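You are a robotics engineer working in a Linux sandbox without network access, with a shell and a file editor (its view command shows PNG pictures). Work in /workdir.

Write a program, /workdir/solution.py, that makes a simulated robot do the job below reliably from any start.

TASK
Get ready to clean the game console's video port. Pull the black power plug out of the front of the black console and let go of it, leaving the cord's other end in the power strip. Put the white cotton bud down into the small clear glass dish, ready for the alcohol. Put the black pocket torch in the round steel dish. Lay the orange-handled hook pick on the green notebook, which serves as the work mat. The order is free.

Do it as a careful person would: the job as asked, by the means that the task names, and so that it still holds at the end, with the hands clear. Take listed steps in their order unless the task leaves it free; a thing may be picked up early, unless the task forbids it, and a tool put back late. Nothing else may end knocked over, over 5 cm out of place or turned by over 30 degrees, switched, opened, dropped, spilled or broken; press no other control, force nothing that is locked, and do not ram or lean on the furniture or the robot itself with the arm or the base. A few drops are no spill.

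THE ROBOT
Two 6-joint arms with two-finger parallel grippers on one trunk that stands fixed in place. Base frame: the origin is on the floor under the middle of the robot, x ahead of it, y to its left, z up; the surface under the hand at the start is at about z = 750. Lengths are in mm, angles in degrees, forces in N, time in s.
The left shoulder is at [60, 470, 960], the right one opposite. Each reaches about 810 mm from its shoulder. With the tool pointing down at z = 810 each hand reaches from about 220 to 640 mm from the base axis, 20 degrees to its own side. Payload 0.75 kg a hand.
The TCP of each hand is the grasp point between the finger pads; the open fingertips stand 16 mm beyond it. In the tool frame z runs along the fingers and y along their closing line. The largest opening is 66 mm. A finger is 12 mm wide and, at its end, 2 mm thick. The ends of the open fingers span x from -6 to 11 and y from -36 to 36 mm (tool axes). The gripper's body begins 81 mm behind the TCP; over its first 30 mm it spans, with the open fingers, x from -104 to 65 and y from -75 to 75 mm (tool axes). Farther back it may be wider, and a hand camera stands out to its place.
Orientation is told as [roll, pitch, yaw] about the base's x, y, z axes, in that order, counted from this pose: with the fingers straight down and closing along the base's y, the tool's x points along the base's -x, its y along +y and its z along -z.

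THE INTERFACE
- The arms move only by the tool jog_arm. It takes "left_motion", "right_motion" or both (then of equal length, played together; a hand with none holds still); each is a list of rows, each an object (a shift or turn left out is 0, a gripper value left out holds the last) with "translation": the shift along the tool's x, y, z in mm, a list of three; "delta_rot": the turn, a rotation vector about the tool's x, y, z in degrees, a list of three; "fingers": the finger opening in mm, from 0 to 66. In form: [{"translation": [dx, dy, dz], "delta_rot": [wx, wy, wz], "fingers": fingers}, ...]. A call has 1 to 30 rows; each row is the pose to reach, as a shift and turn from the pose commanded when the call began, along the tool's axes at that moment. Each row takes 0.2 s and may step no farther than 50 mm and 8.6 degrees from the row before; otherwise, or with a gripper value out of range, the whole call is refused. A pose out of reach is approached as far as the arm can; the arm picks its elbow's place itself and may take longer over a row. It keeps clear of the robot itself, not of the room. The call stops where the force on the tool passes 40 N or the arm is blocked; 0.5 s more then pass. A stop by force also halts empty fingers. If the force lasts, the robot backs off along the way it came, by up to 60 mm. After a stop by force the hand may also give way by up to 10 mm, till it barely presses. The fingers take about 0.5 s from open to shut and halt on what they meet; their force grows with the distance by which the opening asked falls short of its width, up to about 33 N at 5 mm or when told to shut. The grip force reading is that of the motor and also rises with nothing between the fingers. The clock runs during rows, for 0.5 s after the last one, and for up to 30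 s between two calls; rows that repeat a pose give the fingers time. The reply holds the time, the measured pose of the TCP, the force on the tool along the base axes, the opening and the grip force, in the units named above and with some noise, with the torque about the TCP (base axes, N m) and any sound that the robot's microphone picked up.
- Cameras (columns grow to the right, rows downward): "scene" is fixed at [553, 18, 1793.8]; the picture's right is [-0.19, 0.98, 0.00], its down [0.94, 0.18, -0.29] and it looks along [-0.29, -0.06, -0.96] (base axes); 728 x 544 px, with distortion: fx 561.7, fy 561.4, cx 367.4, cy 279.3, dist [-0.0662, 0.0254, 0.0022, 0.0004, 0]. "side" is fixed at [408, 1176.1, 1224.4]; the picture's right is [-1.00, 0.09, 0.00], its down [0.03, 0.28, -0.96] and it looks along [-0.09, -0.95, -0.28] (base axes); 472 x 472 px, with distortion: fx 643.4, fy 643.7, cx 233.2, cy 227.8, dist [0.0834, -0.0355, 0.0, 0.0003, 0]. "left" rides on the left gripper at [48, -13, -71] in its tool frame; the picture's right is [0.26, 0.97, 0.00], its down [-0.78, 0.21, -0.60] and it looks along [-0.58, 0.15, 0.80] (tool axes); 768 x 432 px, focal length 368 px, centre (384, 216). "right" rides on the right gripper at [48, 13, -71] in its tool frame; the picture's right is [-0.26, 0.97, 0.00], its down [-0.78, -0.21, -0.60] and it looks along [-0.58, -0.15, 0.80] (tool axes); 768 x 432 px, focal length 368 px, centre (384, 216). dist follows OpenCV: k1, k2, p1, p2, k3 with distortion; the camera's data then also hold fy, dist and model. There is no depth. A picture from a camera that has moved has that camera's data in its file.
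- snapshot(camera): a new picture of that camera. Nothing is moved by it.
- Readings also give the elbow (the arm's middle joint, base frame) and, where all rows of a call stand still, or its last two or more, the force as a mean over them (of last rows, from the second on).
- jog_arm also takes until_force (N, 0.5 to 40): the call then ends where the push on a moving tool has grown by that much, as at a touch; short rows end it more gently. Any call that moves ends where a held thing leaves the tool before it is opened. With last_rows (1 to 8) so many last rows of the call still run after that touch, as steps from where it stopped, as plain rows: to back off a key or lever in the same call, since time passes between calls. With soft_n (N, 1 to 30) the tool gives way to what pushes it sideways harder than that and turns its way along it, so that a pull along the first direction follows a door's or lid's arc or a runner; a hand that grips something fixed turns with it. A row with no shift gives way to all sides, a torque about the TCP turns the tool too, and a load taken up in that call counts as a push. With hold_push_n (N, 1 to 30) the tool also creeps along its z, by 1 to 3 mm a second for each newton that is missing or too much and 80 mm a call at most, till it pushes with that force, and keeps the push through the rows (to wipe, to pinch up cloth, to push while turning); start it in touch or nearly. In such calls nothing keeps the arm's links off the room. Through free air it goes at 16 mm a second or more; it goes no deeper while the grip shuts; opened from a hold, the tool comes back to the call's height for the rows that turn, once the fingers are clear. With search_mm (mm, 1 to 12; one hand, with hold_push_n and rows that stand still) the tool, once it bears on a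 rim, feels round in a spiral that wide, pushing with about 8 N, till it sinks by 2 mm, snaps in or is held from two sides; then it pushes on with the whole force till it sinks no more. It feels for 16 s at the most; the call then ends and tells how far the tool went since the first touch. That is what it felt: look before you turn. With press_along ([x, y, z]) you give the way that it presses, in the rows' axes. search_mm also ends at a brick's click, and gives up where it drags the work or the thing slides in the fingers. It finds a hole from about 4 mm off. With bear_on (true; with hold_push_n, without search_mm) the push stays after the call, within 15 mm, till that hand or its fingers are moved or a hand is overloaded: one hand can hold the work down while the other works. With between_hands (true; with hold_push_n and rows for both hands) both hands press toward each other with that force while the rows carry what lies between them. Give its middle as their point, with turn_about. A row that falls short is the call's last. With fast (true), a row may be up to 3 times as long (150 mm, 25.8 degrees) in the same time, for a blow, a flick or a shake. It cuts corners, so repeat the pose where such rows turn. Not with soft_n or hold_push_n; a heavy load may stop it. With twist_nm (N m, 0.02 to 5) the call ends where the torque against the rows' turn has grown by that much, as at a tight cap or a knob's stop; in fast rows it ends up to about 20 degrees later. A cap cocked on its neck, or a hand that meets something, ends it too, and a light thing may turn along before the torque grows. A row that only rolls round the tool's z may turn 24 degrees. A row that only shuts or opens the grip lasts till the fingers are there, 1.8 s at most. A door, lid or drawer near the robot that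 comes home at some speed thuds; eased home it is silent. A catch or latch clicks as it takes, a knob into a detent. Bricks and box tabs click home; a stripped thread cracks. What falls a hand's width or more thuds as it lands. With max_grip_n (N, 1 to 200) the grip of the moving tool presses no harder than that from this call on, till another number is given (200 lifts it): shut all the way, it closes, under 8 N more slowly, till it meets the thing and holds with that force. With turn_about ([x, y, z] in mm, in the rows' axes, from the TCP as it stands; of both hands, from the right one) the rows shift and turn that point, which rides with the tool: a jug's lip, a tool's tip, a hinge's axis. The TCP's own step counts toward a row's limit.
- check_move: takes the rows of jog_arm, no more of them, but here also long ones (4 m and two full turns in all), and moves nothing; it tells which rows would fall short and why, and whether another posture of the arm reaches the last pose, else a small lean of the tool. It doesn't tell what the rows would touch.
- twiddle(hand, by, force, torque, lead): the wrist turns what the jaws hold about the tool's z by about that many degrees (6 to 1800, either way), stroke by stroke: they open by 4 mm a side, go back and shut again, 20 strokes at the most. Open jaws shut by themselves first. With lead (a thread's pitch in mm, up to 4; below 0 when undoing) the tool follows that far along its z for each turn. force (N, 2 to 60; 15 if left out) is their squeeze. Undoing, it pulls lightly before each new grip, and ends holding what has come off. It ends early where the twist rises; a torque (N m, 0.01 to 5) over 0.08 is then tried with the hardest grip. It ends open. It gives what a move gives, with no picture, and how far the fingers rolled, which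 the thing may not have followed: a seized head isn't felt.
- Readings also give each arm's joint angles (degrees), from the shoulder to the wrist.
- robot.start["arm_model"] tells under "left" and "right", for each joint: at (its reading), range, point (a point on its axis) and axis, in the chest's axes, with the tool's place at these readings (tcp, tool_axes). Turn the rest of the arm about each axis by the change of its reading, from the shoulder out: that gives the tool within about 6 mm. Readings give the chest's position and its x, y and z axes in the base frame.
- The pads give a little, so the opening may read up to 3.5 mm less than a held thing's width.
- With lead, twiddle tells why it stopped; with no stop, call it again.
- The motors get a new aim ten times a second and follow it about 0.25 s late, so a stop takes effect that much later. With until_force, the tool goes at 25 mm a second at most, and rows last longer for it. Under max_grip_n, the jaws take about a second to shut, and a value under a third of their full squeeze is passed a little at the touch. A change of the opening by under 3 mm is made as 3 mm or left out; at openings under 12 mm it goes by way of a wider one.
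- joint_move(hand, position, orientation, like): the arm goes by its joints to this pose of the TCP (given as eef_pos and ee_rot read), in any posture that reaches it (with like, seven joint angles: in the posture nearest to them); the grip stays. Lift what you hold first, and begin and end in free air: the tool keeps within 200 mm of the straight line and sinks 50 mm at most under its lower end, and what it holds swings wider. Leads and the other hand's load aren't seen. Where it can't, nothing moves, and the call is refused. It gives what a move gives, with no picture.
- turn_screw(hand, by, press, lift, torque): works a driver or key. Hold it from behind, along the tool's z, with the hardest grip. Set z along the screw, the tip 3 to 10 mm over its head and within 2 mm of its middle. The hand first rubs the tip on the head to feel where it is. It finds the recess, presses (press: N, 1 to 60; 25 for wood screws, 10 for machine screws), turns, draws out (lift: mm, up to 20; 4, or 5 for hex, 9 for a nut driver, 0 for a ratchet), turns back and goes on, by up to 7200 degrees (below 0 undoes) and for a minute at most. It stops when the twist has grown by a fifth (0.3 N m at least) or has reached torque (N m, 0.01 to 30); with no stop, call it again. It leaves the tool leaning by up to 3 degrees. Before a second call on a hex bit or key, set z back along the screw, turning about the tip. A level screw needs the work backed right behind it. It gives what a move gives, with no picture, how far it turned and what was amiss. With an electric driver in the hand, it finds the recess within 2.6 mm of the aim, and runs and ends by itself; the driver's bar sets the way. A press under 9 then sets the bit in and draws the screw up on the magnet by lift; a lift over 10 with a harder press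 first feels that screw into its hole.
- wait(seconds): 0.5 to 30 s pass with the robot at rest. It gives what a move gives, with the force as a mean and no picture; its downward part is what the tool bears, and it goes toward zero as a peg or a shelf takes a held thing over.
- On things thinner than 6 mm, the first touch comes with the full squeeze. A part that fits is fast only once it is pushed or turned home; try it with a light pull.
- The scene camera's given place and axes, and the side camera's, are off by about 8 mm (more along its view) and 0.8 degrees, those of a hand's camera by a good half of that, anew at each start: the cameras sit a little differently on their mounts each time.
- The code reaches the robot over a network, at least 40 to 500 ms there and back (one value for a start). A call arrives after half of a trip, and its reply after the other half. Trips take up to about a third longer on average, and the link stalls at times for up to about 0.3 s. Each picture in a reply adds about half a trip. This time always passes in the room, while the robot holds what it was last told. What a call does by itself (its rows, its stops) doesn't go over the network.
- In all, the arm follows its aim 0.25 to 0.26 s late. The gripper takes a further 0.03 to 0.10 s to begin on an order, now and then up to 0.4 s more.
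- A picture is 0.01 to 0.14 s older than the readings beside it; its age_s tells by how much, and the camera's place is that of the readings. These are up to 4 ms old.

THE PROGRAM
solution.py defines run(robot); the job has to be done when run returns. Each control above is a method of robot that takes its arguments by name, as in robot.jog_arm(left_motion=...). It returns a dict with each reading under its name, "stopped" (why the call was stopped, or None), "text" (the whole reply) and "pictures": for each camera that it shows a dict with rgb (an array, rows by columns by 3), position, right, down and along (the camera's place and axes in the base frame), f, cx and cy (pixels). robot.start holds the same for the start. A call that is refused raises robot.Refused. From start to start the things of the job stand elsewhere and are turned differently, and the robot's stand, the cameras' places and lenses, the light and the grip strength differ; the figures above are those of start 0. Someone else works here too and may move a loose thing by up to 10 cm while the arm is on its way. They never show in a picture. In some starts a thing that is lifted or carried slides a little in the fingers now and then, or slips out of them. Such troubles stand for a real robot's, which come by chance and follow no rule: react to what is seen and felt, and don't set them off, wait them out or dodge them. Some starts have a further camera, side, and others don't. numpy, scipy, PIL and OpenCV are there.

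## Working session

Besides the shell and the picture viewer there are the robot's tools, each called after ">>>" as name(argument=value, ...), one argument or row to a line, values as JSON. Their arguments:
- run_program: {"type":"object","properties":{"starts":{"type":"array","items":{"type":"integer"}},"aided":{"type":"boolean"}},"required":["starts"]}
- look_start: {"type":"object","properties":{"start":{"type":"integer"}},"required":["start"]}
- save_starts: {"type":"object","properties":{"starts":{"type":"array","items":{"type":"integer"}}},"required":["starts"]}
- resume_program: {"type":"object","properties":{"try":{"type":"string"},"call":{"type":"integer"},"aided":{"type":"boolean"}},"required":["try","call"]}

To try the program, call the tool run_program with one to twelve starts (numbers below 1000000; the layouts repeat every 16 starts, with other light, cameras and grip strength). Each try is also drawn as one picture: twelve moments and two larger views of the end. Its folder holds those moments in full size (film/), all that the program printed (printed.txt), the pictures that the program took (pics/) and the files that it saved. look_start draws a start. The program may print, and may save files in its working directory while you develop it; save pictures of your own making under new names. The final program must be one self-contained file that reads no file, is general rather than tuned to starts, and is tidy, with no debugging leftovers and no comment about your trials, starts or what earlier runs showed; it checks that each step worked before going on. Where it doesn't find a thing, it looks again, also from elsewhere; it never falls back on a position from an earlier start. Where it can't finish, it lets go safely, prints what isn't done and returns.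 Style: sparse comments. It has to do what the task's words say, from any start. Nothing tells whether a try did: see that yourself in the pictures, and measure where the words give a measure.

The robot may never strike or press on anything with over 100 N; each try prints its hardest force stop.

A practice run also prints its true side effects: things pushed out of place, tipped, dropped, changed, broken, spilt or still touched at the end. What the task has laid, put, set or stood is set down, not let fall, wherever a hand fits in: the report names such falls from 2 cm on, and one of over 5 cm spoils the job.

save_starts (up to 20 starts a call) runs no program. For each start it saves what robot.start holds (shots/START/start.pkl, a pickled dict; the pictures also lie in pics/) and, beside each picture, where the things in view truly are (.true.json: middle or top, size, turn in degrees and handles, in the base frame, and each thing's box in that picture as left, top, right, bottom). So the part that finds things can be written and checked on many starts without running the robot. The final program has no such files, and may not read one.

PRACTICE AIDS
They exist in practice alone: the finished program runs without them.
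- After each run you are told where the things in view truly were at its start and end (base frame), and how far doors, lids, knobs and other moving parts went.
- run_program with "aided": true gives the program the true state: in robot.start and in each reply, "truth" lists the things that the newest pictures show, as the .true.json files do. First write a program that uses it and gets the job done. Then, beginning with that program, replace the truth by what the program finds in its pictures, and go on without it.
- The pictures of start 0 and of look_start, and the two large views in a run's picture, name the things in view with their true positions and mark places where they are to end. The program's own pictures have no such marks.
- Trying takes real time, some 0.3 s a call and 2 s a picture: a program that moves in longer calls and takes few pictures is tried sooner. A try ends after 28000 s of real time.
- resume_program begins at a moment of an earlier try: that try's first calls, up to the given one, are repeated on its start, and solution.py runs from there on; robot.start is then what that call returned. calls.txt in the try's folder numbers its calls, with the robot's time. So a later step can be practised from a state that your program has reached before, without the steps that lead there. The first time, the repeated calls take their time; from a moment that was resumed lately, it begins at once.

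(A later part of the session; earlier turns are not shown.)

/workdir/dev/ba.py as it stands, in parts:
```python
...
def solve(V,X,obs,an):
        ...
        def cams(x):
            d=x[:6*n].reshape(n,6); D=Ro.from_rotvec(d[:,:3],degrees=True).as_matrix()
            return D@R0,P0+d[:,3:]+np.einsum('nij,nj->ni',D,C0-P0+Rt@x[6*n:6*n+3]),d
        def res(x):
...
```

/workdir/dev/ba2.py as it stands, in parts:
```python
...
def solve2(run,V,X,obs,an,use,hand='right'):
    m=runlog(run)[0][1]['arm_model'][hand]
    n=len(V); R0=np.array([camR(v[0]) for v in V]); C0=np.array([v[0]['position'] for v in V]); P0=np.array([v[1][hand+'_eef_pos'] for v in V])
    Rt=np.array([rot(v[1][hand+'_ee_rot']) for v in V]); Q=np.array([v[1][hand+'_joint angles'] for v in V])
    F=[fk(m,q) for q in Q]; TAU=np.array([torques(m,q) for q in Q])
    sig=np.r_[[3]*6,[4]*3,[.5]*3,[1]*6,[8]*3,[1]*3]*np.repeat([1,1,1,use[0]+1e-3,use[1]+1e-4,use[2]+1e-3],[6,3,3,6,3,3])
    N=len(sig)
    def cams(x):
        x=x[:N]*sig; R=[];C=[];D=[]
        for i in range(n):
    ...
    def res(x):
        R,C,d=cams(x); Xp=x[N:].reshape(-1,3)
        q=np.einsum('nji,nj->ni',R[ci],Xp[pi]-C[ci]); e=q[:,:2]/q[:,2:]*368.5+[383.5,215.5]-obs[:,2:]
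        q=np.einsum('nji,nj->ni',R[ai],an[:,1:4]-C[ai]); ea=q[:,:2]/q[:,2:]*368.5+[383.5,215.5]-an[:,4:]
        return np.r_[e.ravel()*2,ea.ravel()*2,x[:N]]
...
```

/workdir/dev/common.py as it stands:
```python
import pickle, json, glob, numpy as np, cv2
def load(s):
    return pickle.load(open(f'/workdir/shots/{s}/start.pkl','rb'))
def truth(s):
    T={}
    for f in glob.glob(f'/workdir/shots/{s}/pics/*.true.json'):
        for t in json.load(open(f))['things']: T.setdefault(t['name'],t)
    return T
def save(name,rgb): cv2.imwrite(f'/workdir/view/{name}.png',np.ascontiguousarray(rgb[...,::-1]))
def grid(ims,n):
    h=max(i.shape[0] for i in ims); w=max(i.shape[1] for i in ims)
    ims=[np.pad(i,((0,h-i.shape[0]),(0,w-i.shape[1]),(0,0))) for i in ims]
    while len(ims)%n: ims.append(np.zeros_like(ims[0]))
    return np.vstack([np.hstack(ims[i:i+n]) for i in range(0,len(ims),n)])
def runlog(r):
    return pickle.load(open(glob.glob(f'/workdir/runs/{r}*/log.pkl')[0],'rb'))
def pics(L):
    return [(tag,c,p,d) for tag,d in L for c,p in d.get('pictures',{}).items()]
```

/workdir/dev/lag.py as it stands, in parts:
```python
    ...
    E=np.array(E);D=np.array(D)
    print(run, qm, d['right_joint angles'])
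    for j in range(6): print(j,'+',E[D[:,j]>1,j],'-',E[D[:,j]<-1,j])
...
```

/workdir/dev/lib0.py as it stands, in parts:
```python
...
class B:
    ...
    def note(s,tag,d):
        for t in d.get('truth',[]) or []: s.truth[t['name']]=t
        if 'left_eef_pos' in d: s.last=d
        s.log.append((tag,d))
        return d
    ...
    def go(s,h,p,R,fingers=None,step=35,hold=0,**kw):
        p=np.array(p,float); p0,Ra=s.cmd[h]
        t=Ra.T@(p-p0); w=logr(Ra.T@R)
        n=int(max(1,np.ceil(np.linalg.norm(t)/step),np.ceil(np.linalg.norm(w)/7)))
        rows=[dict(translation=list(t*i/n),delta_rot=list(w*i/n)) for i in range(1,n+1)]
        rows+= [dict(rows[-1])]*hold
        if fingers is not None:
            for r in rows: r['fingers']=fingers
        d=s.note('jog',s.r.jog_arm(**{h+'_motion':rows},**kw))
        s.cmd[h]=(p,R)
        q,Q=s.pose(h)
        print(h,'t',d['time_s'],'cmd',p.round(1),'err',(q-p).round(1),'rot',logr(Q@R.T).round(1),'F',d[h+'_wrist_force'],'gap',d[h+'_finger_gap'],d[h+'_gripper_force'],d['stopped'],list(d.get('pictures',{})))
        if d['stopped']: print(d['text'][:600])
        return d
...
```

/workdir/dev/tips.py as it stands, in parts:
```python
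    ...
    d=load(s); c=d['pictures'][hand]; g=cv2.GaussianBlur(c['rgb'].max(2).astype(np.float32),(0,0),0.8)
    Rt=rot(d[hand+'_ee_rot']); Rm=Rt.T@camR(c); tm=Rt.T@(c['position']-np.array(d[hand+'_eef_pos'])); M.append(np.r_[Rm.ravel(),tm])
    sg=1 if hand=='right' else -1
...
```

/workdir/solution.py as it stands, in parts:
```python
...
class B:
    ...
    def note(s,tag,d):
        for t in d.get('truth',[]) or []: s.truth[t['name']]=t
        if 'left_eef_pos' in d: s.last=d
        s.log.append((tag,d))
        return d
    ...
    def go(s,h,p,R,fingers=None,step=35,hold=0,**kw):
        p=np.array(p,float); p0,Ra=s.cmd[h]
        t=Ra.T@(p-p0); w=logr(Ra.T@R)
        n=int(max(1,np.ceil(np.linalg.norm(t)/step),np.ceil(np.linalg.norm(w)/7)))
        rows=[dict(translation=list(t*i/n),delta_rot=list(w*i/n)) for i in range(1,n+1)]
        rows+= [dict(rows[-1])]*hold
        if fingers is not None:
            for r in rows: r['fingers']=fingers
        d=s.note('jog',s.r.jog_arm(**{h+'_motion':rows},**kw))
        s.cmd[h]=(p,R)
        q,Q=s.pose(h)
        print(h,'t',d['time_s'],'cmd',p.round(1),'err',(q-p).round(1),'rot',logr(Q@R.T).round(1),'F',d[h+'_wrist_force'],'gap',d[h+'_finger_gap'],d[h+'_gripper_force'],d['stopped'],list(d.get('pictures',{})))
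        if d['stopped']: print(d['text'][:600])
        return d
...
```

View /workdir/view/a.png

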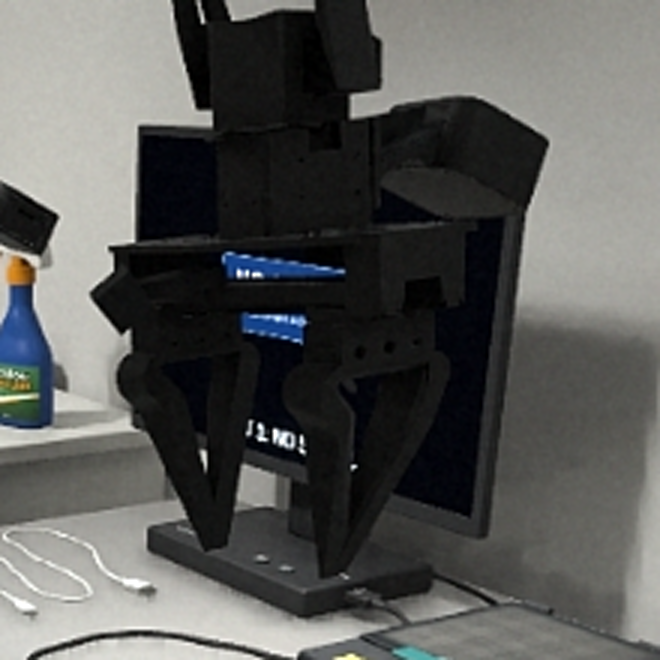

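```bash
mkdir -p /workdir/src; cd /workdir/src; cat > a_base.py <<'E'
"""Unplug the console and put the torch, the hook pick and the cotton bud in their places.

Each arm first calibrates its joints and its camera from pictures. Things are found in pictures
warped onto level planes, looked at again from close by, and checked after every step.
Lengths are in mm and angles in degrees.
"""
from dataclasses import dataclass

import cv2
import numpy as np
from scipy.optimize import least_squares
from scipy.spatial.transform import Rotation

TABLE = 750.0
UP = np.array([0.0, 0.0, 1.0])
FINGERS_DOWN = np.diag([-1.0, 1.0, -1.0])
WRIST_TO_TOOL = np.array([[0.0, 0.0, 1.0], [0.0, 1.0, 0.0], [-1.0, 0.0, 0.0]])
OPEN = 66.0
TIP = 16.0
TIP_CORNER = 6.0

# Joints: waist, shoulder, elbow, forearm roll, wrist pitch, wrist roll.
JOINT_LOW = np.array([-110.0, -150.0, 16.0, -110.0, 12.0, -168.0])
JOINT_HIGH = np.array([110.0, -14.0, 155.0, 110.0, 120.0, 168.0])
# How far the command has to lead a joint against its friction, backward and forward.
LEAD_LOW = np.array([-0.12, -1.1, -0.25, -0.2, -0.15, -0.1])
LEAD_HIGH = np.array([0.12, 0.25, 0.3, 0.2, 0.15, 0.1])


class Trouble(Exception):
    """A step went wrong and has to be begun anew."""


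# ---------------------------------------------------------------- geometry

def norm(v):
    return np.linalg.norm(v, axis=-1)


def unit(v):
    return v / norm(v)[..., None]


def euler(order, angles):
    return Rotation.from_euler(order, angles, degrees=True).as_matrix()


def turn(vector):
    return Rotation.from_rotvec(vector, degrees=True).as_matrix()


def turn_vector(matrix):
    return Rotation.from_matrix(matrix).as_rotvec(degrees=True)


def heading(yaw):
    return np.array([np.cos(np.radians(yaw)), np.sin(np.radians(yaw)), 0.0])


def yaw_of(v):
    return float(np.degrees(np.arctan2(v[1], v[0])))


def wrap(angle, period=360.0):
    return (angle + period / 2) % period - period / 2


def attitude(yaw, tilt=0.0):
    """Tool axes with the fingers leaning toward `yaw` by `tilt` and closing level, across it."""
    return euler("ZY", [yaw, -tilt]) @ FINGERS_DOWN


def hull_points(xs, ys, zs):
    return np.array([[x, y, z] for x in xs for y in ys for z in zs], float)


def finger_section(gap, side, z):
    """Corners of one finger's cross-section at tool height z."""
    back = TIP - z
    half, thick = 6.0 + 0.3 * back, 2.5 + 0.33 * back
    return hull_points((-half, half), (side * gap / 2, side * (gap / 2 + thick)), (z,))


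# ---------------------------------------------------------------- cameras

class View:
    """A picture with its camera's place. `hidden` marks what the fingers cover."""

    def __init__(self, picture, position=None, axes=None):
        self.rgb = np.ascontiguousarray(picture["rgb"])
        given = np.array([picture["right"], picture["down"], picture["along"]], float).T
        self.axes = Rotation.from_matrix(given).as_matrix() if axes is None else axes
        self.position = np.array(picture["position"], float) if position is None else position
        self.focal = np.array([picture["f"], picture.get("fy", picture["f"])], float)
        self.centre = np.array([picture["cx"], picture["cy"]], float) - 0.5
        dist = picture.get("dist")
        self.dist = np.zeros(5) if dist is None else np.array(dist, float)
        self.hidden = np.zeros(self.rgb.shape[:2], np.uint8)

    def project(self, points):
        local = (points - self.position) @ self.axes
        x, y = np.moveaxis(local[..., :2] / np.maximum(local[..., 2:], 1e-3), -1, 0)
        k1, k2, p1, p2, k3 = self.dist
        r = np.minimum(x * x + y * y, 2.0)
        gain = 1 + r * (k1 + r * (k2 + r * k3))
        u = x * gain + 2 * p1 * x * y + p2 * (r + 2 * x * x)
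        v = y * gain + 2 * p2 * x * y + p1 * (r + 2 * y * y)
        return np.stack([u, v], -1) * self.focal + self.centre

    def rays(self, pixels):
        flat = (np.asarray(pixels, float) - self.centre) / self.focal
        return unit(np.concatenate([flat, np.ones_like(flat[..., :1])], -1) @ self.axes.T)


# ---------------------------------------------------------------- calibration

def fingertip_pixels(views, guesses):
    """The near corners of the open fingertips: the fingers are what stays dark in all views."""
    bright = np.sort([cv2.GaussianBlur(v.rgb.max(2), (0, 0), 0.8) for v in views], axis=0)[-2].astype(float)
    middle = np.mean(guesses, axis=0)
    found = []
    for guess in guesses:
        left, top = np.maximum(guess - 50, 0).astype(int)
        patch = bright[top:top + 100, left:left + 100]
        dark = patch < (np.percentile(patch, 2) + np.percentile(patch, 70)) / 2
        count, labels, stats, _ = cv2.connectedComponentsWithStats(dark.astype(np.uint8))
        rows, cols = np.nonzero(labels == 1 + np.argmax(stats[1:, cv2.CC_STAT_AREA]))
        inward = np.sign(middle[0] - guess[0]) * (1.0 if guess[1] < middle[1] else 0.6)
        best = np.argsort(inward * cols - rows)[-3:]
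        found.append([left + cols[best].mean(), top + rows[best].mean()])
    return np.array(found), bright


def feature_tracks(views, mask):
    """Rows of (view, track, column, row) for spots that three or more views show."""
    sift = cv2.SIFT_create(contrastThreshold=0.012)
    spots, marks = [], []
    for view in views:
        gray = cv2.cvtColor(view.rgb, cv2.COLOR_RGB2GRAY)
        gray = np.uint8(np.clip(150 * (gray / np.median(gray[mask > 0])) ** 0.7, 0, 255))
        keys, mark = sift.detectAndCompute(gray, mask)
        spots.append(np.array([k.pt for k in keys]).reshape(-1, 2) - 0.25)
        marks.append(mark)
    parent = {}

    def root(node):
        while parent.setdefault(node, node) != node:
            node = parent[node]
        return node

    def on_table(view, pixels):
        rays = view.rays(pixels)
        return view.position + rays * (TABLE + 25 - view.position[2]) / np.minimum(rays[:, 2:], -0.1)

    for i, one in enumerate(views):
        for j, other in enumerate(views[:i]):
            if min(len(spots[i]), len(spots[j])) < 10:
                continue
            pairs = np.array([(a.queryIdx, a.trainIdx) for a, b in cv2.BFMatcher().knnMatch(marks[i], marks[j], k=2)
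                              if a.distance < 0.78 * b.distance], int).reshape(-1, 2)
            pairs = pairs[norm(on_table(one, spots[i][pairs[:, 0]]) - on_table(other, spots[j][pairs[:, 1]])) < 90]
            if len(pairs) < 10:
                continue
            flat = [(spots[k][pairs[:, n]] - one.centre) / one.focal for n, k in enumerate((i, j))]
            _, fits = cv2.findEssentialMat(*flat, np.eye(3), cv2.RANSAC, 0.999, 0.8 / one.focal[0])
            if fits is not None and fits.sum() >= 9:
                for a, b in pairs[fits.ravel() > 0]:
                    parent[root((i, a))] = root((j, b))
    groups = {}
    for node in list(parent):
        groups.setdefault(root(node), []).append(node)
    tracks = [g for g in groups.values() if len(g) >= 3 and len({i for i, _ in g}) == len(g)]
    return np.array([(i, t, *spots[i][k]) for t, g in enumerate(tracks) for i, k in g]).reshape(-1, 4)


def triangulate(origins, rays, track):
    """For each ray, the point nearest to all rays of its track."""
    across = np.eye(3) - rays[:, :, None] * rays[:, None, :]
    lhs = np.tile(1e-9 * np.eye(3), (track.max() + 1, 1, 1))
    rhs = np.zeros((track.max() + 1, 3, 1))
    np.add.at(lhs, track, across)
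    np.add.at(rhs, track, across @ origins[:, :, None])
    return np.linalg.solve(lhs, rhs)[track, :, 0]


# ---------------------------------------------------------------- arms

class Arm:
    """One arm. Poses are true ones: the joint offsets found by calibration are allowed for."""

    SPREAD = np.array([2.0, 0.4, 0.4, 4.0, 2.0, 2.5, 5.0, 5.0, 5.0, 0.5, 0.5, 0.5])

    def __init__(self, robot, side, readings):
        self.robot, self.side, self.readings = robot, side, readings
        self.sign = 1.0 if side == "left" else -1.0
        model = robot.start["arm_model"][side]
        points = np.array(model["point"] + [model["tcp"]], float)[[1, 3, 5, 7]]
        self.shoulder = points[0] + robot.start["chest position"]
        self.links = norm(np.diff(points, axis=0))
        position, axes = self.command = self.read_pose()
        camera = View(robot.start["pictures"][side])
        self.given_mount = axes.T @ (camera.position - position), axes.T @ camera.axes
        self.errors = np.zeros(12)
        self.table = TABLE
        self.opening = self.gap
        self.in_step = False

    def forward(self, joints):
        upper = euler("ZY", joints[..., :2])
        fore = euler("ZY", np.stack([joints[..., 0], joints[..., 1] + joints[..., 2]], -1))
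        hand = fore @ euler("XYX", joints[..., 3:])
        reach = self.links[0] * upper[..., 0] + self.links[1] * fore[..., 0] + self.links[2] * hand[..., 0]
        return self.shoulder + reach, hand @ WRIST_TO_TOOL

    def inverse(self, position, axes):
        """Joints with the elbow up; a pose out of reach gives a straight elbow."""
        upper, fore, hand = self.links
        wrist = position - hand * axes[..., 2] - self.shoulder
        elbow = np.arccos(np.clip((norm(wrist) ** 2 - upper ** 2 - fore ** 2) / (2 * upper * fore), -1, 1))
        waist = np.arctan2(wrist[..., 1], wrist[..., 0])
        lift = -np.arctan2(wrist[..., 2], norm(wrist[..., :2]))
        lift = lift - np.arctan2(fore * np.sin(elbow), upper + fore * np.cos(elbow))
        forearm = euler("ZY", np.degrees(np.stack([waist, lift + elbow], -1)))
        m = np.swapaxes(forearm, -1, -2) @ axes @ WRIST_TO_TOOL.T
        bend = np.arccos(np.clip(m[..., 0, 0], -1, 1))
        rolls = np.arctan2(m[..., 1, 0], -m[..., 2, 0]), np.arctan2(m[..., 0, 1], m[..., 0, 2])
        return np.degrees(np.stack([waist, lift, elbow, rolls[0], bend, rolls[1]], -1))

    def slack(self, position, axes):
        """Degrees left to the nearest joint limit; below zero the pose is out of reach."""
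        joints = self.inverse(position, axes) - self.errors[:6]
        return np.minimum(joints - JOINT_LOW, JOINT_HIGH - joints).min(-1)

    def read_pose(self):
        rot = euler("xyz", self.readings[self.side + "_ee_rot"]) @ FINGERS_DOWN
        return np.array(self.readings[self.side + "_eef_pos"], float), rot

    @property
    def joints(self):
        return self.inverse(*self.read_pose()) + self.errors[:6]

    @property
    def pose(self):
        return self.forward(self.joints)

    @property
    def gap(self):
        return float(self.readings[self.side + "_finger_gap"])

    def mount(self, errors):
        return self.given_mount[0] + errors[6:9], turn(errors[9:]) @ self.given_mount[1]

    def jog(self, positions, axes, rest, **options):
        """Command these poses in turn. Returns why the arm was stopped, if it was."""
        poses = list(zip(positions, axes))
        poses += poses[-1:] * rest
        while poses:
            part, poses = poses[:20], poses[20:]
            origin, frame = self.command
            rows = [{"translation": (frame.T @ (p - origin)).tolist(), "delta_rot": turn_vector(frame.T @ r).tolist(),
                     "fingers": self.opening} for p, r in part]
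            reply = self.robot.jog_arm(**{self.side + "_motion": rows}, **options)
            self.readings.update(reply)
            if reply["stopped"]:
                self.command, self.in_step = self.read_pose(), False
                return reply["stopped"]
            self.command = part[-1]
        return None

    def follow(self, path, speed, rest):
        """Run along a dense joint path, with the command leading each joint against its friction."""
        motors = path - self.errors[:6]
        lead = self.inverse(*self.command) - motors[0]
        low, high = np.minimum(LEAD_LOW, lead), np.maximum(LEAD_HIGH, lead)
        commands = [motors[0] + lead]
        for before, after in zip(motors, motors[1:]):
            lead = np.clip(lead + 8 * (after - before), low, high)
            commands.append(after + lead)
        positions, axes = self.forward(np.array(commands))
        turns = norm(turn_vector(np.swapaxes(axes[:-1], 1, 2) @ axes[1:]))
        effort = np.cumsum(np.r_[0, np.maximum(norm(np.diff(positions, axis=0)) / speed, turns / 6.5) + 1e-9])
        count = int(np.ceil(1.25 * effort[-1]))
        share = np.arange(1, count + 1) / count
        share = 0.5 * share + 0.5 * share ** 2 * (3 - 2 * share)
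        rows = np.stack([np.interp(share * effort[-1], effort, c) for c in np.array(commands).T], -1)
        stopped = self.jog(*self.forward(rows), rest)
        if stopped:
            raise Trouble(f"the {self.side} arm was stopped: {stopped}")

    def line(self, position, axes=None, speed=25.0, rest=1):
        start, frame = self.pose
        share = np.linspace(0, 1, 40)[:, None]
        spin = np.zeros(3) if axes is None else turn_vector(frame.T @ axes)
        path = self.inverse(start + share * (position - start), frame @ turn(share * spin))
        self.follow(path, speed, rest)

    def swing(self, joints, speed=38.0, rest=1):
        self.follow(np.linspace(self.joints, joints, 60), speed, rest)

    def settle(self, position, axes, within=1.2, speed=25.0):
        """Go straight to a pose and correct until the readings agree."""
        for _ in range(5):
            self.line(position, axes, speed, rest=2)
            if norm(self.pose[0] - position) < within:
                break

    def resync(self):
        """Make the commanded pose known again, which a stop leaves uncertain. Needs free air."""
        if self.in_step:
            return
        position, axes = self.read_pose()
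        angles = Rotation.from_matrix(axes @ FINGERS_DOWN).as_euler("xyz", degrees=True)
        try:
            reply = self.robot.joint_move(hand=self.side, position=position.tolist(), orientation=angles.tolist(),
                                          like=self.readings[self.side + "_joint angles"])
        except self.robot.Refused:
            return
        self.readings.update(reply)
        self.command, self.in_step = (position, axes), not reply["stopped"]

    def fingers(self, opening, rest=2):
        self.opening = float(opening)
        self.jog([self.command[0]], [self.command[1]], rest)

    def motor_joints(self, view):
        axes = view.axes @ self.given_mount[1].T
        return self.inverse(view.position - axes @ self.given_mount[0], axes)

    def snapshot(self):
        return self.robot.snapshot(camera=self.side)["pictures"][self.side]

    def view(self, picture):
        position, axes = self.forward(self.motor_joints(View(picture)) + self.errors[:6])
        shift, spin = self.mount(self.errors)
        view = View(picture, position + axes @ shift, axes @ spin)
        for side in (-1, 1):
            corners = np.vstack([finger_section(self.gap, side, z) for z in (TIP, -45.0)])
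            pixels = view.project(position + corners @ axes.T)
            cv2.fillConvexPoly(view.hidden, cv2.convexHull(np.int32(np.clip(pixels, -9000, 9000))), 1)
        view.hidden = cv2.dilate(view.hidden, np.ones((11, 11), np.uint8))
        return view

    def look(self):
        return self.view(self.snapshot())

    def calibrate(self, pictures):
        """Fit joint offsets and camera mount to pictures taken with open fingers. True if they fit."""
        views = [View(p) for p in pictures]
        motors = np.array([self.motor_joints(v) for v in views])
        read_positions = self.forward(motors)[0]
        focal, centre = views[0].focal, views[0].centre
        corners = np.array([[TIP_CORNER, side * OPEN / 2, TIP] for side in (-1, 1)])

        def corner_pixels(errors):
            shift, spin = self.mount(errors)
            local = (corners - shift) @ spin
            return local[:, :2] / local[:, 2:] * focal + centre

        tips, bright = fingertip_pixels(views, corner_pixels(np.zeros(12)))
        fingers = np.uint8(bright < 0.45 * np.percentile(bright, 75))
        seen = feature_tracks(views, 1 - cv2.dilate(fingers, np.ones((13, 13), np.uint8)))

        def misfit(errors):
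            positions, axes = self.forward(motors + errors[:6])
            shift, spin = self.mount(errors)
            index, flat = seen[:, 0].astype(int), (seen[:, 2:] - centre) / focal
            origins, frames = (positions + axes @ shift)[index], (axes @ spin)[index]
            rays = unit(np.einsum("nij,nj->ni", frames, np.c_[flat, np.ones(len(flat))]))
            points = triangulate(origins, rays, seen[:, 1].astype(int))
            local = np.einsum("nji,nj->ni", frames, points - origins)
            return (local[:, :2] / np.maximum(local[:, 2:], 20) - flat) * focal

        def residuals(errors, scale):
            off = misfit(errors).ravel() / scale
            drift = (self.forward(motors + errors[:6])[0] - read_positions).mean(0)
            return np.r_[1.5 * np.sign(off) * np.sqrt(np.log1p(off ** 2)), (corner_pixels(errors) - tips).ravel() / 0.5,
                         errors / self.SPREAD, drift / 4]

        errors = np.zeros(12)
        for scale, limit in ((5.0, 6.0), (1.5, 2.5), (0.7, 2.0)):
            if len(seen) < 60:
                return False
            errors = least_squares(residuals, errors, args=(scale,), x_scale=self.SPREAD, max_nfev=15).x
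            seen = seen[~np.isin(seen[:, 1], seen[norm(misfit(errors)) > limit, 1])]
        self.errors = errors
        return len(seen) >= 150 and np.median(norm(misfit(errors))) < 0.7
E
cat > ../dev/tail_log.py <<'E'


import pickle as _pk
class _Log:
    def __init__(s,robot):
        s.r=robot; s.start=robot.start; s.Refused=robot.Refused; s.log=[('start',{},s.pack(robot.start))]; s.truth={}; s.note(robot.start)
    def pack(s,d):
        d=dict(d)
        if d.get('pictures'): d['pictures']={c:dict(p,rgb=cv2.imencode('.png',np.ascontiguousarray(p['rgb']))[1]) for c,p in d['pictures'].items()}
        return d
    def note(s,d):
        for t in d.get('truth') or []: s.truth[t['name']]=t
    def mark(s,tag,**kw): s.log.append(('mark',dict(kw,tag=tag),{}))
    def __getattr__(s,n):
        def f(**kw):
            d=getattr(s.r,n)(**kw); s.note(d); s.log.append((n,kw,s.pack(d))); return d
        return f
    def dump(s): _pk.dump(s.log,open('log.pkl','wb'))
E
cat > ../dev/tail_survey.py <<'E'
CAL=[((300,330,1000),0,0),((390,190,1000),0,0),((260,130,980),-28,0),((340,370,950),35,0),((410,230,930),0,-18),((340,150,900),-10,14),((300,60,930),-45,0),((400,300,900),20,0)]
def run(robot):
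    r=_Log(robot); readings=dict(robot.start)
    try:
        A={s:Arm(r,s,readings) for s in('left','right')}
        park=lambda a:a.swing(a.inverse(np.array([330,a.sign*540,1020.]),attitude(0)))
        for a in A.values(): a.resync(); park(a)
        r.snapshot(camera='scene'); T=dict(r.truth); c=lambda n:np.array(T[n]['centre'],float)
        for a in A.values():
            P=[]; r.mark('cal',side=a.side)
            for p,yaw,tilt in CAL:
                a.swing(a.inverse(np.array(p)*[1.,a.sign,1],attitude(-a.sign*yaw,tilt)),rest=4); P.append(a.snapshot())
            ok=a.calibrate(P); r.mark('caldone',side=a.side,ok=ok,errors=a.errors)
            def look(name,dist,h,yaw,tilt):
                R=attitude(yaw,tilt); f=heading(yaw); cam=c(name)-f*dist; cam[2]=TABLE+h; p=cam-R@a.given_mount[0]
                if a.slack(p,R)<0 or p[0]<215: return
                hi=a.pose[0].copy(); hi[2]=max(hi[2],900); a.line(hi)
                a.swing(a.inverse(np.r_[p[:2],max(p[2],900)],R)); a.settle(p,R)
                r.mark('look',side=a.side,name=name,goal=(p,R),pose=a.pose,cmd=a.command); a.snapshot()
            rad=lambda n:yaw_of(c(n)-a.shoulder)
            if a.side=='left':
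                look('notebook',90,300,rad('notebook'),-10)
                for n in('hook pick','cotton bud'): look(n,90,220,rad(n),0)
            else:
                look('console power plug',170,230,0,0)
                look('console power plug',130,110,0,35)
                for n in('hook pick','cotton bud','small glass dish','pocket torch'): look(n,80,220,rad(n),0)
                look('steel parts dish',70,260,rad('steel parts dish'),-15)
                for n in('hook pick','cotton bud','pocket torch'):
                    look(n,65,150,rad(n)+wrap(T[n]['yaw']-rad(n),180),0)
                look('small glass dish',55,165,rad('small glass dish')+30,0)
            hi=a.pose[0].copy(); hi[2]=max(hi[2],900); a.line(hi); park(a)
    finally: r.dump()
E
cd ..; cat src/a_base.py dev/tail_log.py dev/tail_survey.py > solution.py; python3 -c "import solution"
```

```text
(no output)
```

>>> run_program(
  starts=[16],
  aided=true,
)

```text
start 16: the program ran to its end; ended at 242 s after 141 calls; force stops 0; side effects: none; picture: runs/004_start16/film.png
truly, at the start (base frame, mm): console power plug middle [607.0, -98.0, 779.0], turned -90.0 degrees; cotton bud middle [327.0, -23.0, 752.0], turned -99.0 degrees; small glass dish middle [387.0, -82.0, 767.0], turned 152.0 degrees; pocket torch middle [431.0, -220.0, 760.0], turned -91.0 degrees; steel parts dish middle [298.0, -316.0, 771.0], turned 102.0 degrees; hook pick middle [233.0, -80.0, 758.0], turned 79.0 degrees; notebook middle [325.0, 236.0, 756.0], turned 155.0 degrees; bottle cap middle [635.0, -322.0, 937.0], turned -102.0 degrees; torch button middle [430.0, -235.0, 770.0], slid to -0.0 (shut 0.0, open 2.0); wooden toothpick middle [465.0, -253.0, 753.0], turned 13.0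 degrees; alcohol bottle middle [635.0, -322.0, 846.0], turned -102.0 degrees; console video plug middle [515.0, 97.0, 755.0], turned -140.0 degrees; console power cord middle [642.0, -154.0, 763.0]; console power button middle [672.0, -84.0, 807.0], slid to -0.0 (shut 0.0, open 2.0); power strip switch middle [722.0, -225.0, 783.0], turned to 12.0 degrees (shut -12.0, open 12.0); video lead middle [612.0, 251.0, 754.0]
truly, at the end (base frame, mm): console power plug middle [607.0, -98.0, 779.0], turned -90.0 degrees; cotton bud middle [327.0, -23.0, 752.0], turned -99.0 degrees; small glass dish middle [387.0, -82.0, 767.0], turned 152.0 degrees; pocket torch middle [431.0, -220.0, 760.0], turned -91.0 degrees; steel parts dish middle [298.0, -316.0, 771.0], turned 102.0 degrees; hook pick middle [233.0, -80.0, 758.0], turned 79.0 degrees; notebook middle [325.0, 236.0, 756.0], turned 155.0 degrees; number two button middle [482.0, 544.0, 779.0], slid to -0.0 (shut 0.0, open 2.0); number three button middle [482.0, 525.0, 779.0], slid to -0.0 (shut 0.0, open 2.0); number one button middle [482.0, 563.0, 779.0], slid to -0.0 (shut 0.0, open 2.0); number four button middle [482.0, 506.0, 779.0], slid to -0.0 (shut 0.0, open 2.0); left thumb stick middle [507.0, 579.0, 791.0], turned to 0.0 degrees (shut 0.0, open 20.0); right thumb stick middle [507.0, 491.0, 791.0], turned to 0.0 degrees (shut 0.0, open 20.0); link button middle [506.0, 535.0, 779.0], slid to -0.0 (shut 0.0, open 2.0); game controller middle [480.0, 535.0, 764.0], turned -90.0 degrees; left stick dome middle [507.0, 579.0, 778.0], turned to -0.0 degrees (shut 0.0, open 20.0)
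truly, parts that move: torch button slides from 0 (shut) to 2 (open) mm: -0 at the start, -0 to -0 on the way, -0 at the end; console power button slides from 0 (shut) to 2 (open) mm: -0 at the start, -0 to -0 on the way, -0 at the end; power strip switch turns from -12 (shut) to 12 (open) degrees: 12 at the start, 12 to 12 on the way, 12 at the end; number two button slides from 0 (shut) to 2 (open) mm: -0 at the start, -0 to -0 on the way, -0 at the end; number three button slides from 0 (shut) to 2 (open) mm: -0 at the start, -0 to -0 on the way, -0 at the end; number one button slides from 0 (shut) to 2 (open) mm: -0 at the start, -0 to -0 on the way, -0 at the end; number four button slides from 0 (shut) to 2 (open) mm: -0 at the start, -0 to -0 on the way, -0 at the end; left thumb stick turns from 0 (shut) to 20 (open) degrees: 0 at the start, 0 to 0 on the way, 0 at the end
```

```bash
cd /workdir/dev; cat > rl.py <<'E'
import sys,os; sys.path.insert(0,'/workdir')
from common import *
np.set_printoptions(suppress=True,linewidth=200,precision=1)
import types
def source():
    m=types.ModuleType('S'); sys.modules['S']=m
    exec(compile(''.join(open(f).read() for f in sorted(glob.glob('/workdir/src/*.py'))),'S','exec'),m.__dict__); return m
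S=source()
def unpack(p): return dict(p,rgb=cv2.imdecode(p['rgb'],cv2.IMREAD_COLOR))
class Fake: pass
def replay(run):
    """yields (kind, kw, reply, arms, truth, mark)"""
    L=runlog(run); f=Fake(); f.start=dict(L[0][2]); f.start['pictures']={c:unpack(p) for c,p in f.start['pictures'].items()}
    rd=dict(f.start); A={s:S.Arm(f,s,rd) for s in('left','right')}; T={}; mark=None
    for kind,kw,d in L:
        for t in d.get('truth') or []: T[t['name']]=t
        if 'left_eef_pos' in d: rd.update(d)
        if kind=='mark':
            mark=kw
            if kw['tag']=='caldone': A[kw['side']].errors=kw['errors']
        yield kind,kw,d,A,T,mark
E
cat > chk.py <<'E'
from rl import *
ims=[];n=0
for kind,kw,d,A,T,mark in replay(sys.argv[1]):
    if kind=='jog_arm': n+=1
    if kind=='mark' and kw['tag']=='caldone': print(kw)
    if kind=='mark' and kw['tag']=='look':
        a=A[kw['side']]; print(kw['name'],n,'err',kw['pose'][0]-kw['goal'][0],S.turn_vector(kw['pose'][1]@kw['goal'][1].T),'lead',(a.inverse(*kw['cmd'])-a.inverse(*a.read_pose())).round(2).tolist()); n=0
    if kind=='snapshot' and mark and mark['tag']=='look':
        v=A[kw['camera']].view(unpack(d['pictures'][kw['camera']])); im=v.rgb.copy()
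        cv2.drawContours(im,cv2.findContours(v.hidden,cv2.RETR_LIST,cv2.CHAIN_APPROX_NONE)[0],-1,(0,255,255),1)
        for nme,t in T.items():
            u=v.project(np.array(t['handles'][0] if 'handles' in t else t['centre'],float))
            if np.abs(u).max()<2000: cv2.drawMarker(im,tuple(int(round(x)) for x in u),(255,0,255),cv2.MARKER_CROSS,9)
        ims.append(im)
save('a',cv2.resize(grid(ims[-12:],3),None,fx=.7,fy=.7,interpolation=cv2.INTER_AREA))
E
python3 chk.py 004
```

```text
{'side': 'left', 'ok': False, 'errors': array([ 0.1,  0.3,  0.3, -0.2, -2.9, -0.6, -3.6, -3.6,  3.4,  0.1,  0.2, -0.8]), 'tag': 'caldone'}
notebook 15 err [-0.3 -0.8 -0.8] [-0.   0.3  0.2] lead [0.08, -1.31, -0.91, 0.04, 0.37, 0.29]
hook pick 5 err [ 0.4 -0.  -0.9] [-0.1  0.1  0. ] lead [0.02, -2.75, -0.31, 0.06, -0.13, 0.1]
cotton bud 3 err [ 0.3  0.7 -0.8] [ 0.1 -0.   0.1] lead [0.12, -3.1, 0.32, -0.25, -0.35, 0.14]
{'side': 'right', 'ok': False, 'errors': array([ 0.9,  0.1,  0.1, -2. , -1.2, -0.8, -7.8,  3.3,  3.2, -0. ,  0.4,  0.6]), 'tag': 'caldone'}
console power plug 18 err [-0.2  0.2 -3.5] [-0.3  0.2  0.1] lead [-0.19, -3.04, -0.62, 0.32, 0.02, 0.07]
console power plug 7 err [-1.8 -0.1 -5.2] [ 0.   0.5 -0.2] lead [-0.16, -3.01, 0.27, -0.13, -0.41, -0.28]
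hook pick 5 err [ 0.7  0.2 -0.8] [-0.2  0.2 -0.2] lead [0.24, -1.68, -0.47, -0.38, -0.1, 0.42]
cotton bud 7 err [0.1 1.  2.4] [ 0.5 -0.3  0.4] lead [0.04, -2.39, -0.53, -0.16, -0.03, 0.36]
small glass dish 7 err [-0.3 -0.9  0.7] [-0.1  0.1 -0.1] lead [-0.3, -1.02, -0.33, 0.32, -0.37, -0.72]
pocket torch 7 err [ 1.   0.2 -1.4] [ 0.  -0.1  0.1] lead [-0.11, 0.02, -0.47, -0.16, 0.09, 0.07]
steel parts dish 4 err [-0.3  0.9  0.4] [ 0.3 -0.1  0.2] lead [-0.03, 0.12, -0.41, 0.1, -0.02, -0.19]
hook pick 7 err [-0.  -0.2 -1.9] [-0.2  0.2  0.2] lead [-0.04, -2.46, -0.34, -0.03, -0.27, -0.0]
cotton bud 7 err [1.4 0.5 1.9] [ 0.3 -0.3 -0.1] lead [-0.06, -2.64, 0.35, -0.08, -0.25, 0.05]
pocket torch 7 err [-2.5 -1.  -3.4] [-0.1  0.5 -0.2] lead [-0.09, -2.15, -0.09, -0.03, 0.01, 0.09]
small glass dish 7 err [0.4 0.5 0.9] [ 0.2 -0.2  0. ] lead [-0.13, -2.6, -0.83, 0.13, 0.03, 0.09]
```

View /workdir/view/a.png

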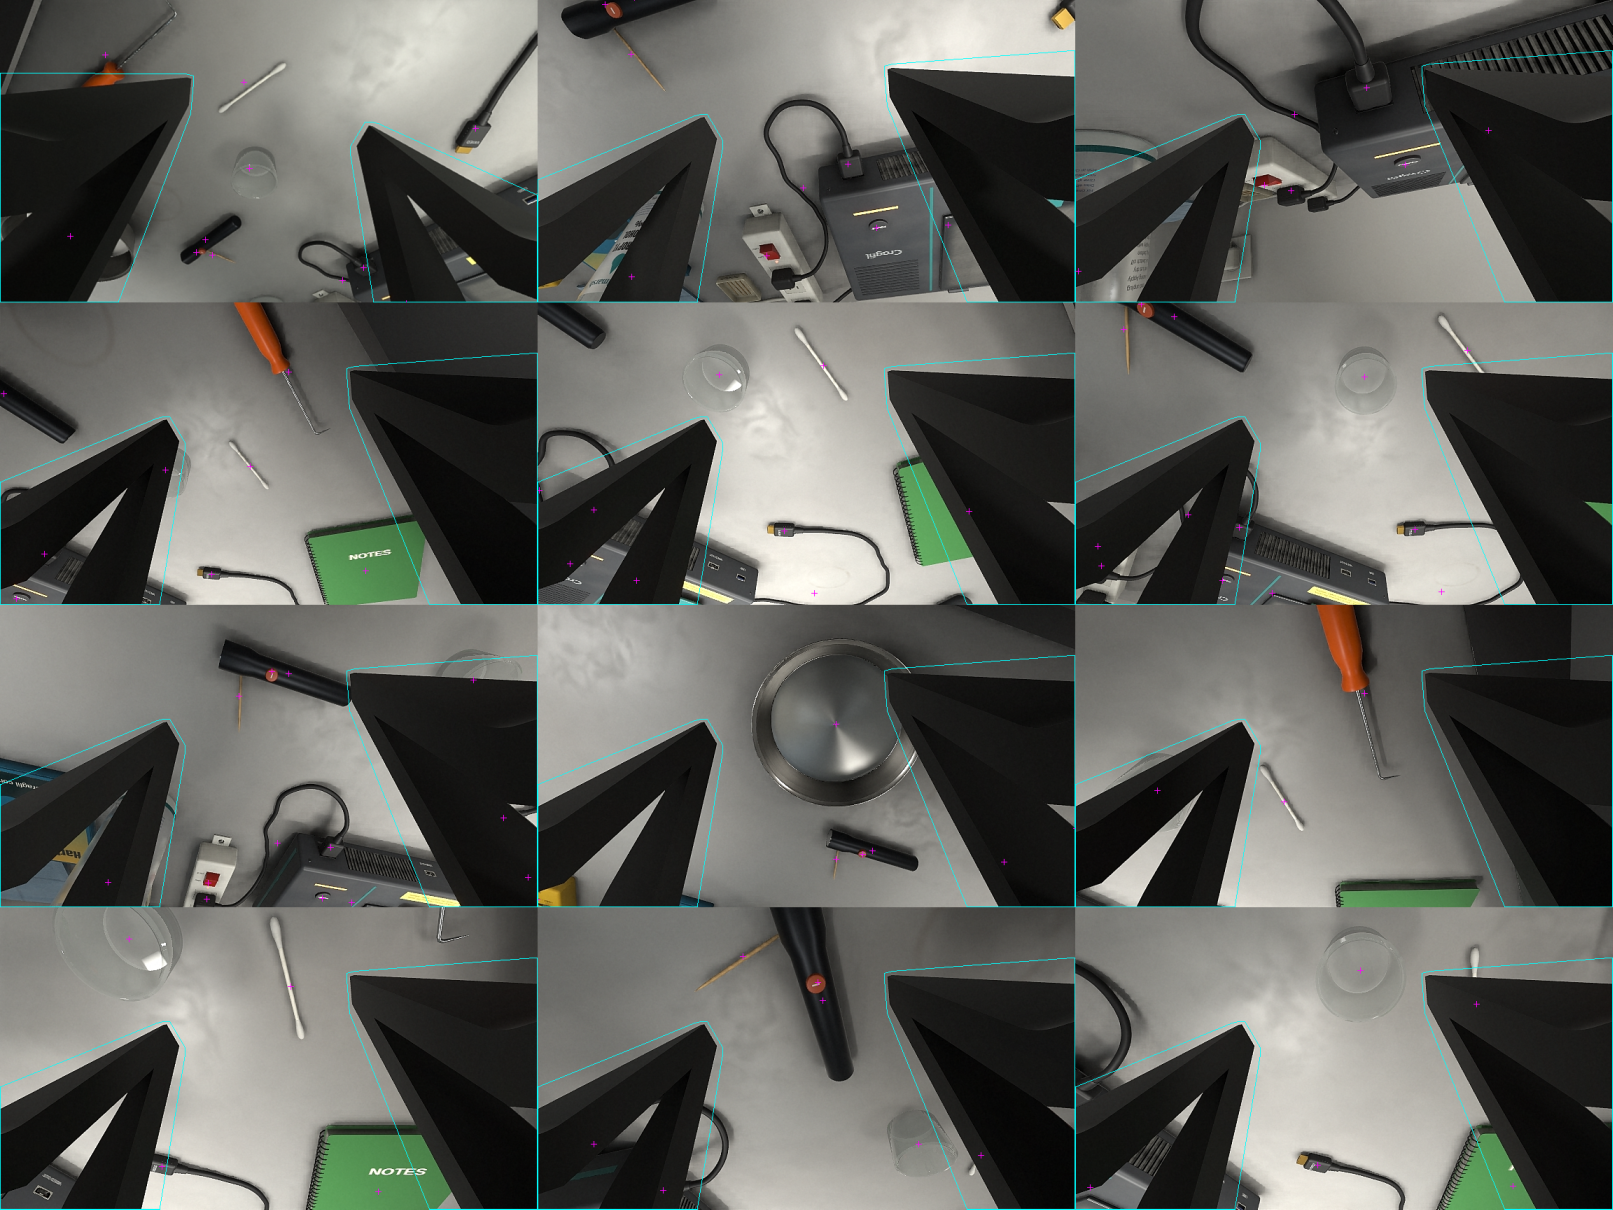

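```bash
cd /workdir/dev; cat > chk2.py <<'E'
from rl import *
np.set_printoptions(precision=2)
cmd={};k=0
for kind,kw,d,A,T,mark in replay(sys.argv[1]):
    if kind=='joint_move': cmd[kw['hand']]=(np.array(kw['position']),S.euler('xyz',kw['orientation'])@S.FINGERS_DOWN); print(d['time_s'],d['stopped'])
    if kind=='jog_arm':
        s='left' if 'left_motion' in kw else 'right'; r=kw[s+'_motion'][-1]; p,R=cmd[s]; cmd[s]=(p+R@r['translation'],R@S.turn(r['delta_rot'])); a=A[s]
        q=a.inverse(*a.read_pose()); lead=a.inverse(*cmd[s])-q
        J=np.array([np.r_[(a.forward(q+e)[0]-a.forward(q)[0])/1000,np.radians(S.turn_vector(a.forward(q+e)[1]@a.forward(q)[1].T))]/np.radians(.01) for e in np.eye(6)*.01])
        tau=-J@np.r_[d[s+'_wrist_force'],d[s+'_ft_torque']]
        if s=='right':
            k+=1
            if k<45: print(d['time_s'],len(kw[s+'_motion']),'q',q[:3].round(1),'lead',lead[:3],'tau',tau[:3])
E
python3 chk2.py 004
cat > calt.py <<'E'
from rl import *
import time
for run in sys.argv[1:]:
  P=[]
  for kind,kw,d,A,T,mark in replay(run):
    if kind=='snapshot' and mark and mark['tag']=='cal': P.append(unpack(d['pictures'][kw['camera']]))
    if kind=='mark' and kw['tag']=='caldone':
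        a=A[kw['side']]; o=S.feature_tracks
        def ft(v,m):
            s=o(v,m); print(len(s),np.bincount(s[:,0].astype(int)),end=' '); return s
        S.feature_tracks=ft; t=time.time(); print(run,a.side,a.calibrate(P),a.errors,'%.1fs'%(time.time()-t)); S.feature_tracks=o
        save('cal_'+a.side,cv2.resize(grid([p['rgb'] for p in P],4),None,fx=.45,fy=.45,interpolation=cv2.INTER_AREA)); P=[]
E
python3 calt.py 004; python3 -c "
import cv2,numpy as np; cv2.imwrite('../view/a.png',np.vstack([cv2.imread('../view/cal_%s.png'%s) for s in('left','right')]))"
```

```text
1.0 None
7.0 None
9.9 10 q [-14.5 -92.7 102. ] lead [-0.15 -1.72  0.34] tau [-0.27  0.25  4.5 ]
77.4 12 q [ 30.2 -92.4 105.5] lead [ 0.21 -0.08  0.24] tau [0.39 1.52 1.96]
80.9 10 q [ 40.5 -63.3  70.8] lead [-0.02 -0.28 -0.61] tau [ 0.57 -1.99 -5.46]
84.3 10 q [ 59.3 -69.6  84.2] lead [ 0.35 -1.94 -0.25] tau [0.47 0.09 5.  ]
89.3 17 q [ 19.6 -86.5 109. ] lead [-0.11 -1.58  0.13] tau [-0.46  0.01  4.45]
93.2 12 q [ 30.3 -51.8  68.7] lead [ 0.03 -0.07 -1.14] tau [-0.24 -1.42 -5.16]
97.0 12 q [ 54.7 -62.4  91.5] lead [ 0.18 -2.15  0.  ] tau [-0.47  0.11  5.2 ]
100.9 12 q [ 59.7 -52.4  67.7] lead [ 0.17 -0.26 -0.74] tau [ 0.09 -0.75 -3.27]
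105.7 17 q [ 26.9 -66.4  95.9] lead [-0.47 -2.33  0.49] tau [-0.16 -0.39  4.01]
108.3 2 q [ 26.8 -67.3  95.4] lead [-0.37 -2.22 -0.53] tau [-0.07 -3.52 -2.48]
111.0 9 q [ 39.4 -32.9  37.1] lead [ 0.14  0.42 -2.35] tau [ 0.05 -2.94 -6.93]
112.5 3 q [ 39.4 -32.2  34.2] lead [ 0.18 -0.13 -1.2 ] tau [-0.32 -4.05 -7.46]
114.0 3 q [ 39.4 -32.2  35.2] lead [ 0.12 -1.63  0.41] tau [0.02 2.76 4.47]
115.5 3 q [ 39.4 -32.2  35.4] lead [-0.09 -2.12  0.34] tau [-0.08  2.17  4.88]
117.0 3 q [ 39.5 -32.3  36. ] lead [ 0.01 -2.55 -0.87] tau [ 0.61 -3.36 -1.25]
118.5 3 q [ 39.5 -32.2  35.1] lead [-0.19 -3.04 -0.62] tau [ 0.25 -3.93 -1.96]
120.3 2 q [ 39.5 -32.3  35. ] lead [-0.21 -2.94 -0.55] tau [ 0.32 -3.91 -1.53]
123.0 9 q [ 42.4 -39.2  56.5] lead [ 0.12 -2.74 -0.43] tau [-1.49 -0.41  4.79]
125.5 8 q [ 42.6 -32.8  59.8] lead [-0.06 -0.24 -0.18] tau [-0.07  3.94  3.22]
127.0 3 q [ 42.5 -32.7  59.6] lead [-0.18 -1.64 -0.59] tau [ 0.57 -2.31 -4.04]
128.5 3 q [ 42.4 -32.8  59. ] lead [-0.16 -2.13 -0.33] tau [ 0.57 -3.24 -3.65]
129.9 3 q [ 42.5 -32.8  59.2] lead [-0.06 -2.62  0.39] tau [-1.81  0.43  4.88]
131.4 3 q [ 42.5 -32.9  59.4] lead [-0.16 -3.01  0.27] tau [-1.83 -1.04  4.04]
133.9 5 q [ 42.5 -38.7  55.4] lead [-0.15 -3.41  0.06] tau [ 0.1  -4.4  -2.52]
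138.0 16 q [ 63.7 -66.7  92.7] lead [-0.07 -1.97 -0.05] tau [ 0.72 -0.14  4.78]
139.7 4 q [ 63.6 -65.   92.7] lead [-0.28  0.01 -0.64] tau [-0.24 -0.24 -3.32]
141.2 3 q [ 63.2 -65.   92.4] lead [-0.03 -1.4  -0.71] tau [-0.41 -2.66 -3.65]
142.6 3 q [ 63.4 -65.   92.1] lead [ 0.24 -1.68 -0.47] tau [ 0.4  -2.72 -2.99]
144.5 2 q [ 63.7 -65.   92. ] lead [-0.05 -1.72 -0.45] tau [ 0.15 -1.93 -1.25]
146.3 5 q [ 57.  -48.1  65.7] lead [-0.19 -0.31 -0.5 ] tau [-0.32 -1.95 -5.7 ]
147.8 3 q [ 56.9 -48.1  65.5] lead [-0.21 -1.6  -0.27] tau [-0.07 -0.54  0.22]
149.3 3 q [ 56.9 -48.2  65.8] lead [-0.22 -2.09  0.22] tau [0.46 1.38 5.11]
150.7 3 q [ 56.9 -48.1  65.7] lead [-0.21 -2.6  -0.31] tau [ 0.21 -2.9  -0.94]
152.2 3 q [ 56.8 -48.5  65.8] lead [-0.04 -2.75 -0.4 ] tau [ 0.27 -3.29 -1.11]
153.7 3 q [ 57.  -49.   65.8] lead [ 0.04 -2.39 -0.53] tau [-0.   -2.01  0.86]
155.5 2 q [ 57.  -49.   65.7] lead [ 0.03 -2.39 -0.41] tau [ 0.25 -1.7   0.97]
157.2 4 q [ 47.8 -51.2  70.4] lead [-0.37 -2.43 -0.1 ] tau [-0.21  1.17  6.15]
158.7 3 q [ 47.6 -51.2  70.3] lead [-0.38 -2.39 -0.54] tau [-0.25 -1.89  1.04]
160.2 3 q [ 47.4 -51.2  69.8] lead [-0.25 -2.07 -0.38] tau [-0.15 -3.28 -3.49]
161.6 3 q [ 47.8 -51.3  70.1] lead [-0.09 -2.    0.15] tau [0.31 1.18 4.72]
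163.1 3 q [ 47.8 -51.2  70. ] lead [-0.33 -1.43 -0.25] tau [-0.62 -2.09 -4.18]
164.6 3 q [ 47.5 -51.3  70.1] lead [-0.3  -1.02 -0.33] tau [ 0.07 -0.87 -2.71]
166.4 2 q [ 47.5 -51.3  69.9] lead [-0.29 -1.08 -0.2 ] tau [-0.47 -0.84 -2.09]
168.5 6 q [ 31.4 -61.   87.4] lead [-0.23 -1.96  0.03] tau [-0.08  0.26  5.37]
104 [11 19 21 23  2 12 13  3] 004 left False [ 0.1  0.3  0.3 -0.2 -2.9 -0.6 -3.6 -3.6  3.4  0.1  0.2 -0.8] 1.0s
107 [24 20 19 13  4 14  5  8] 004 right False [ 0.9  0.1  0.1 -2.  -1.2 -0.8 -7.8  3.3  3.2 -0.   0.4  0.6] 0.8s
```

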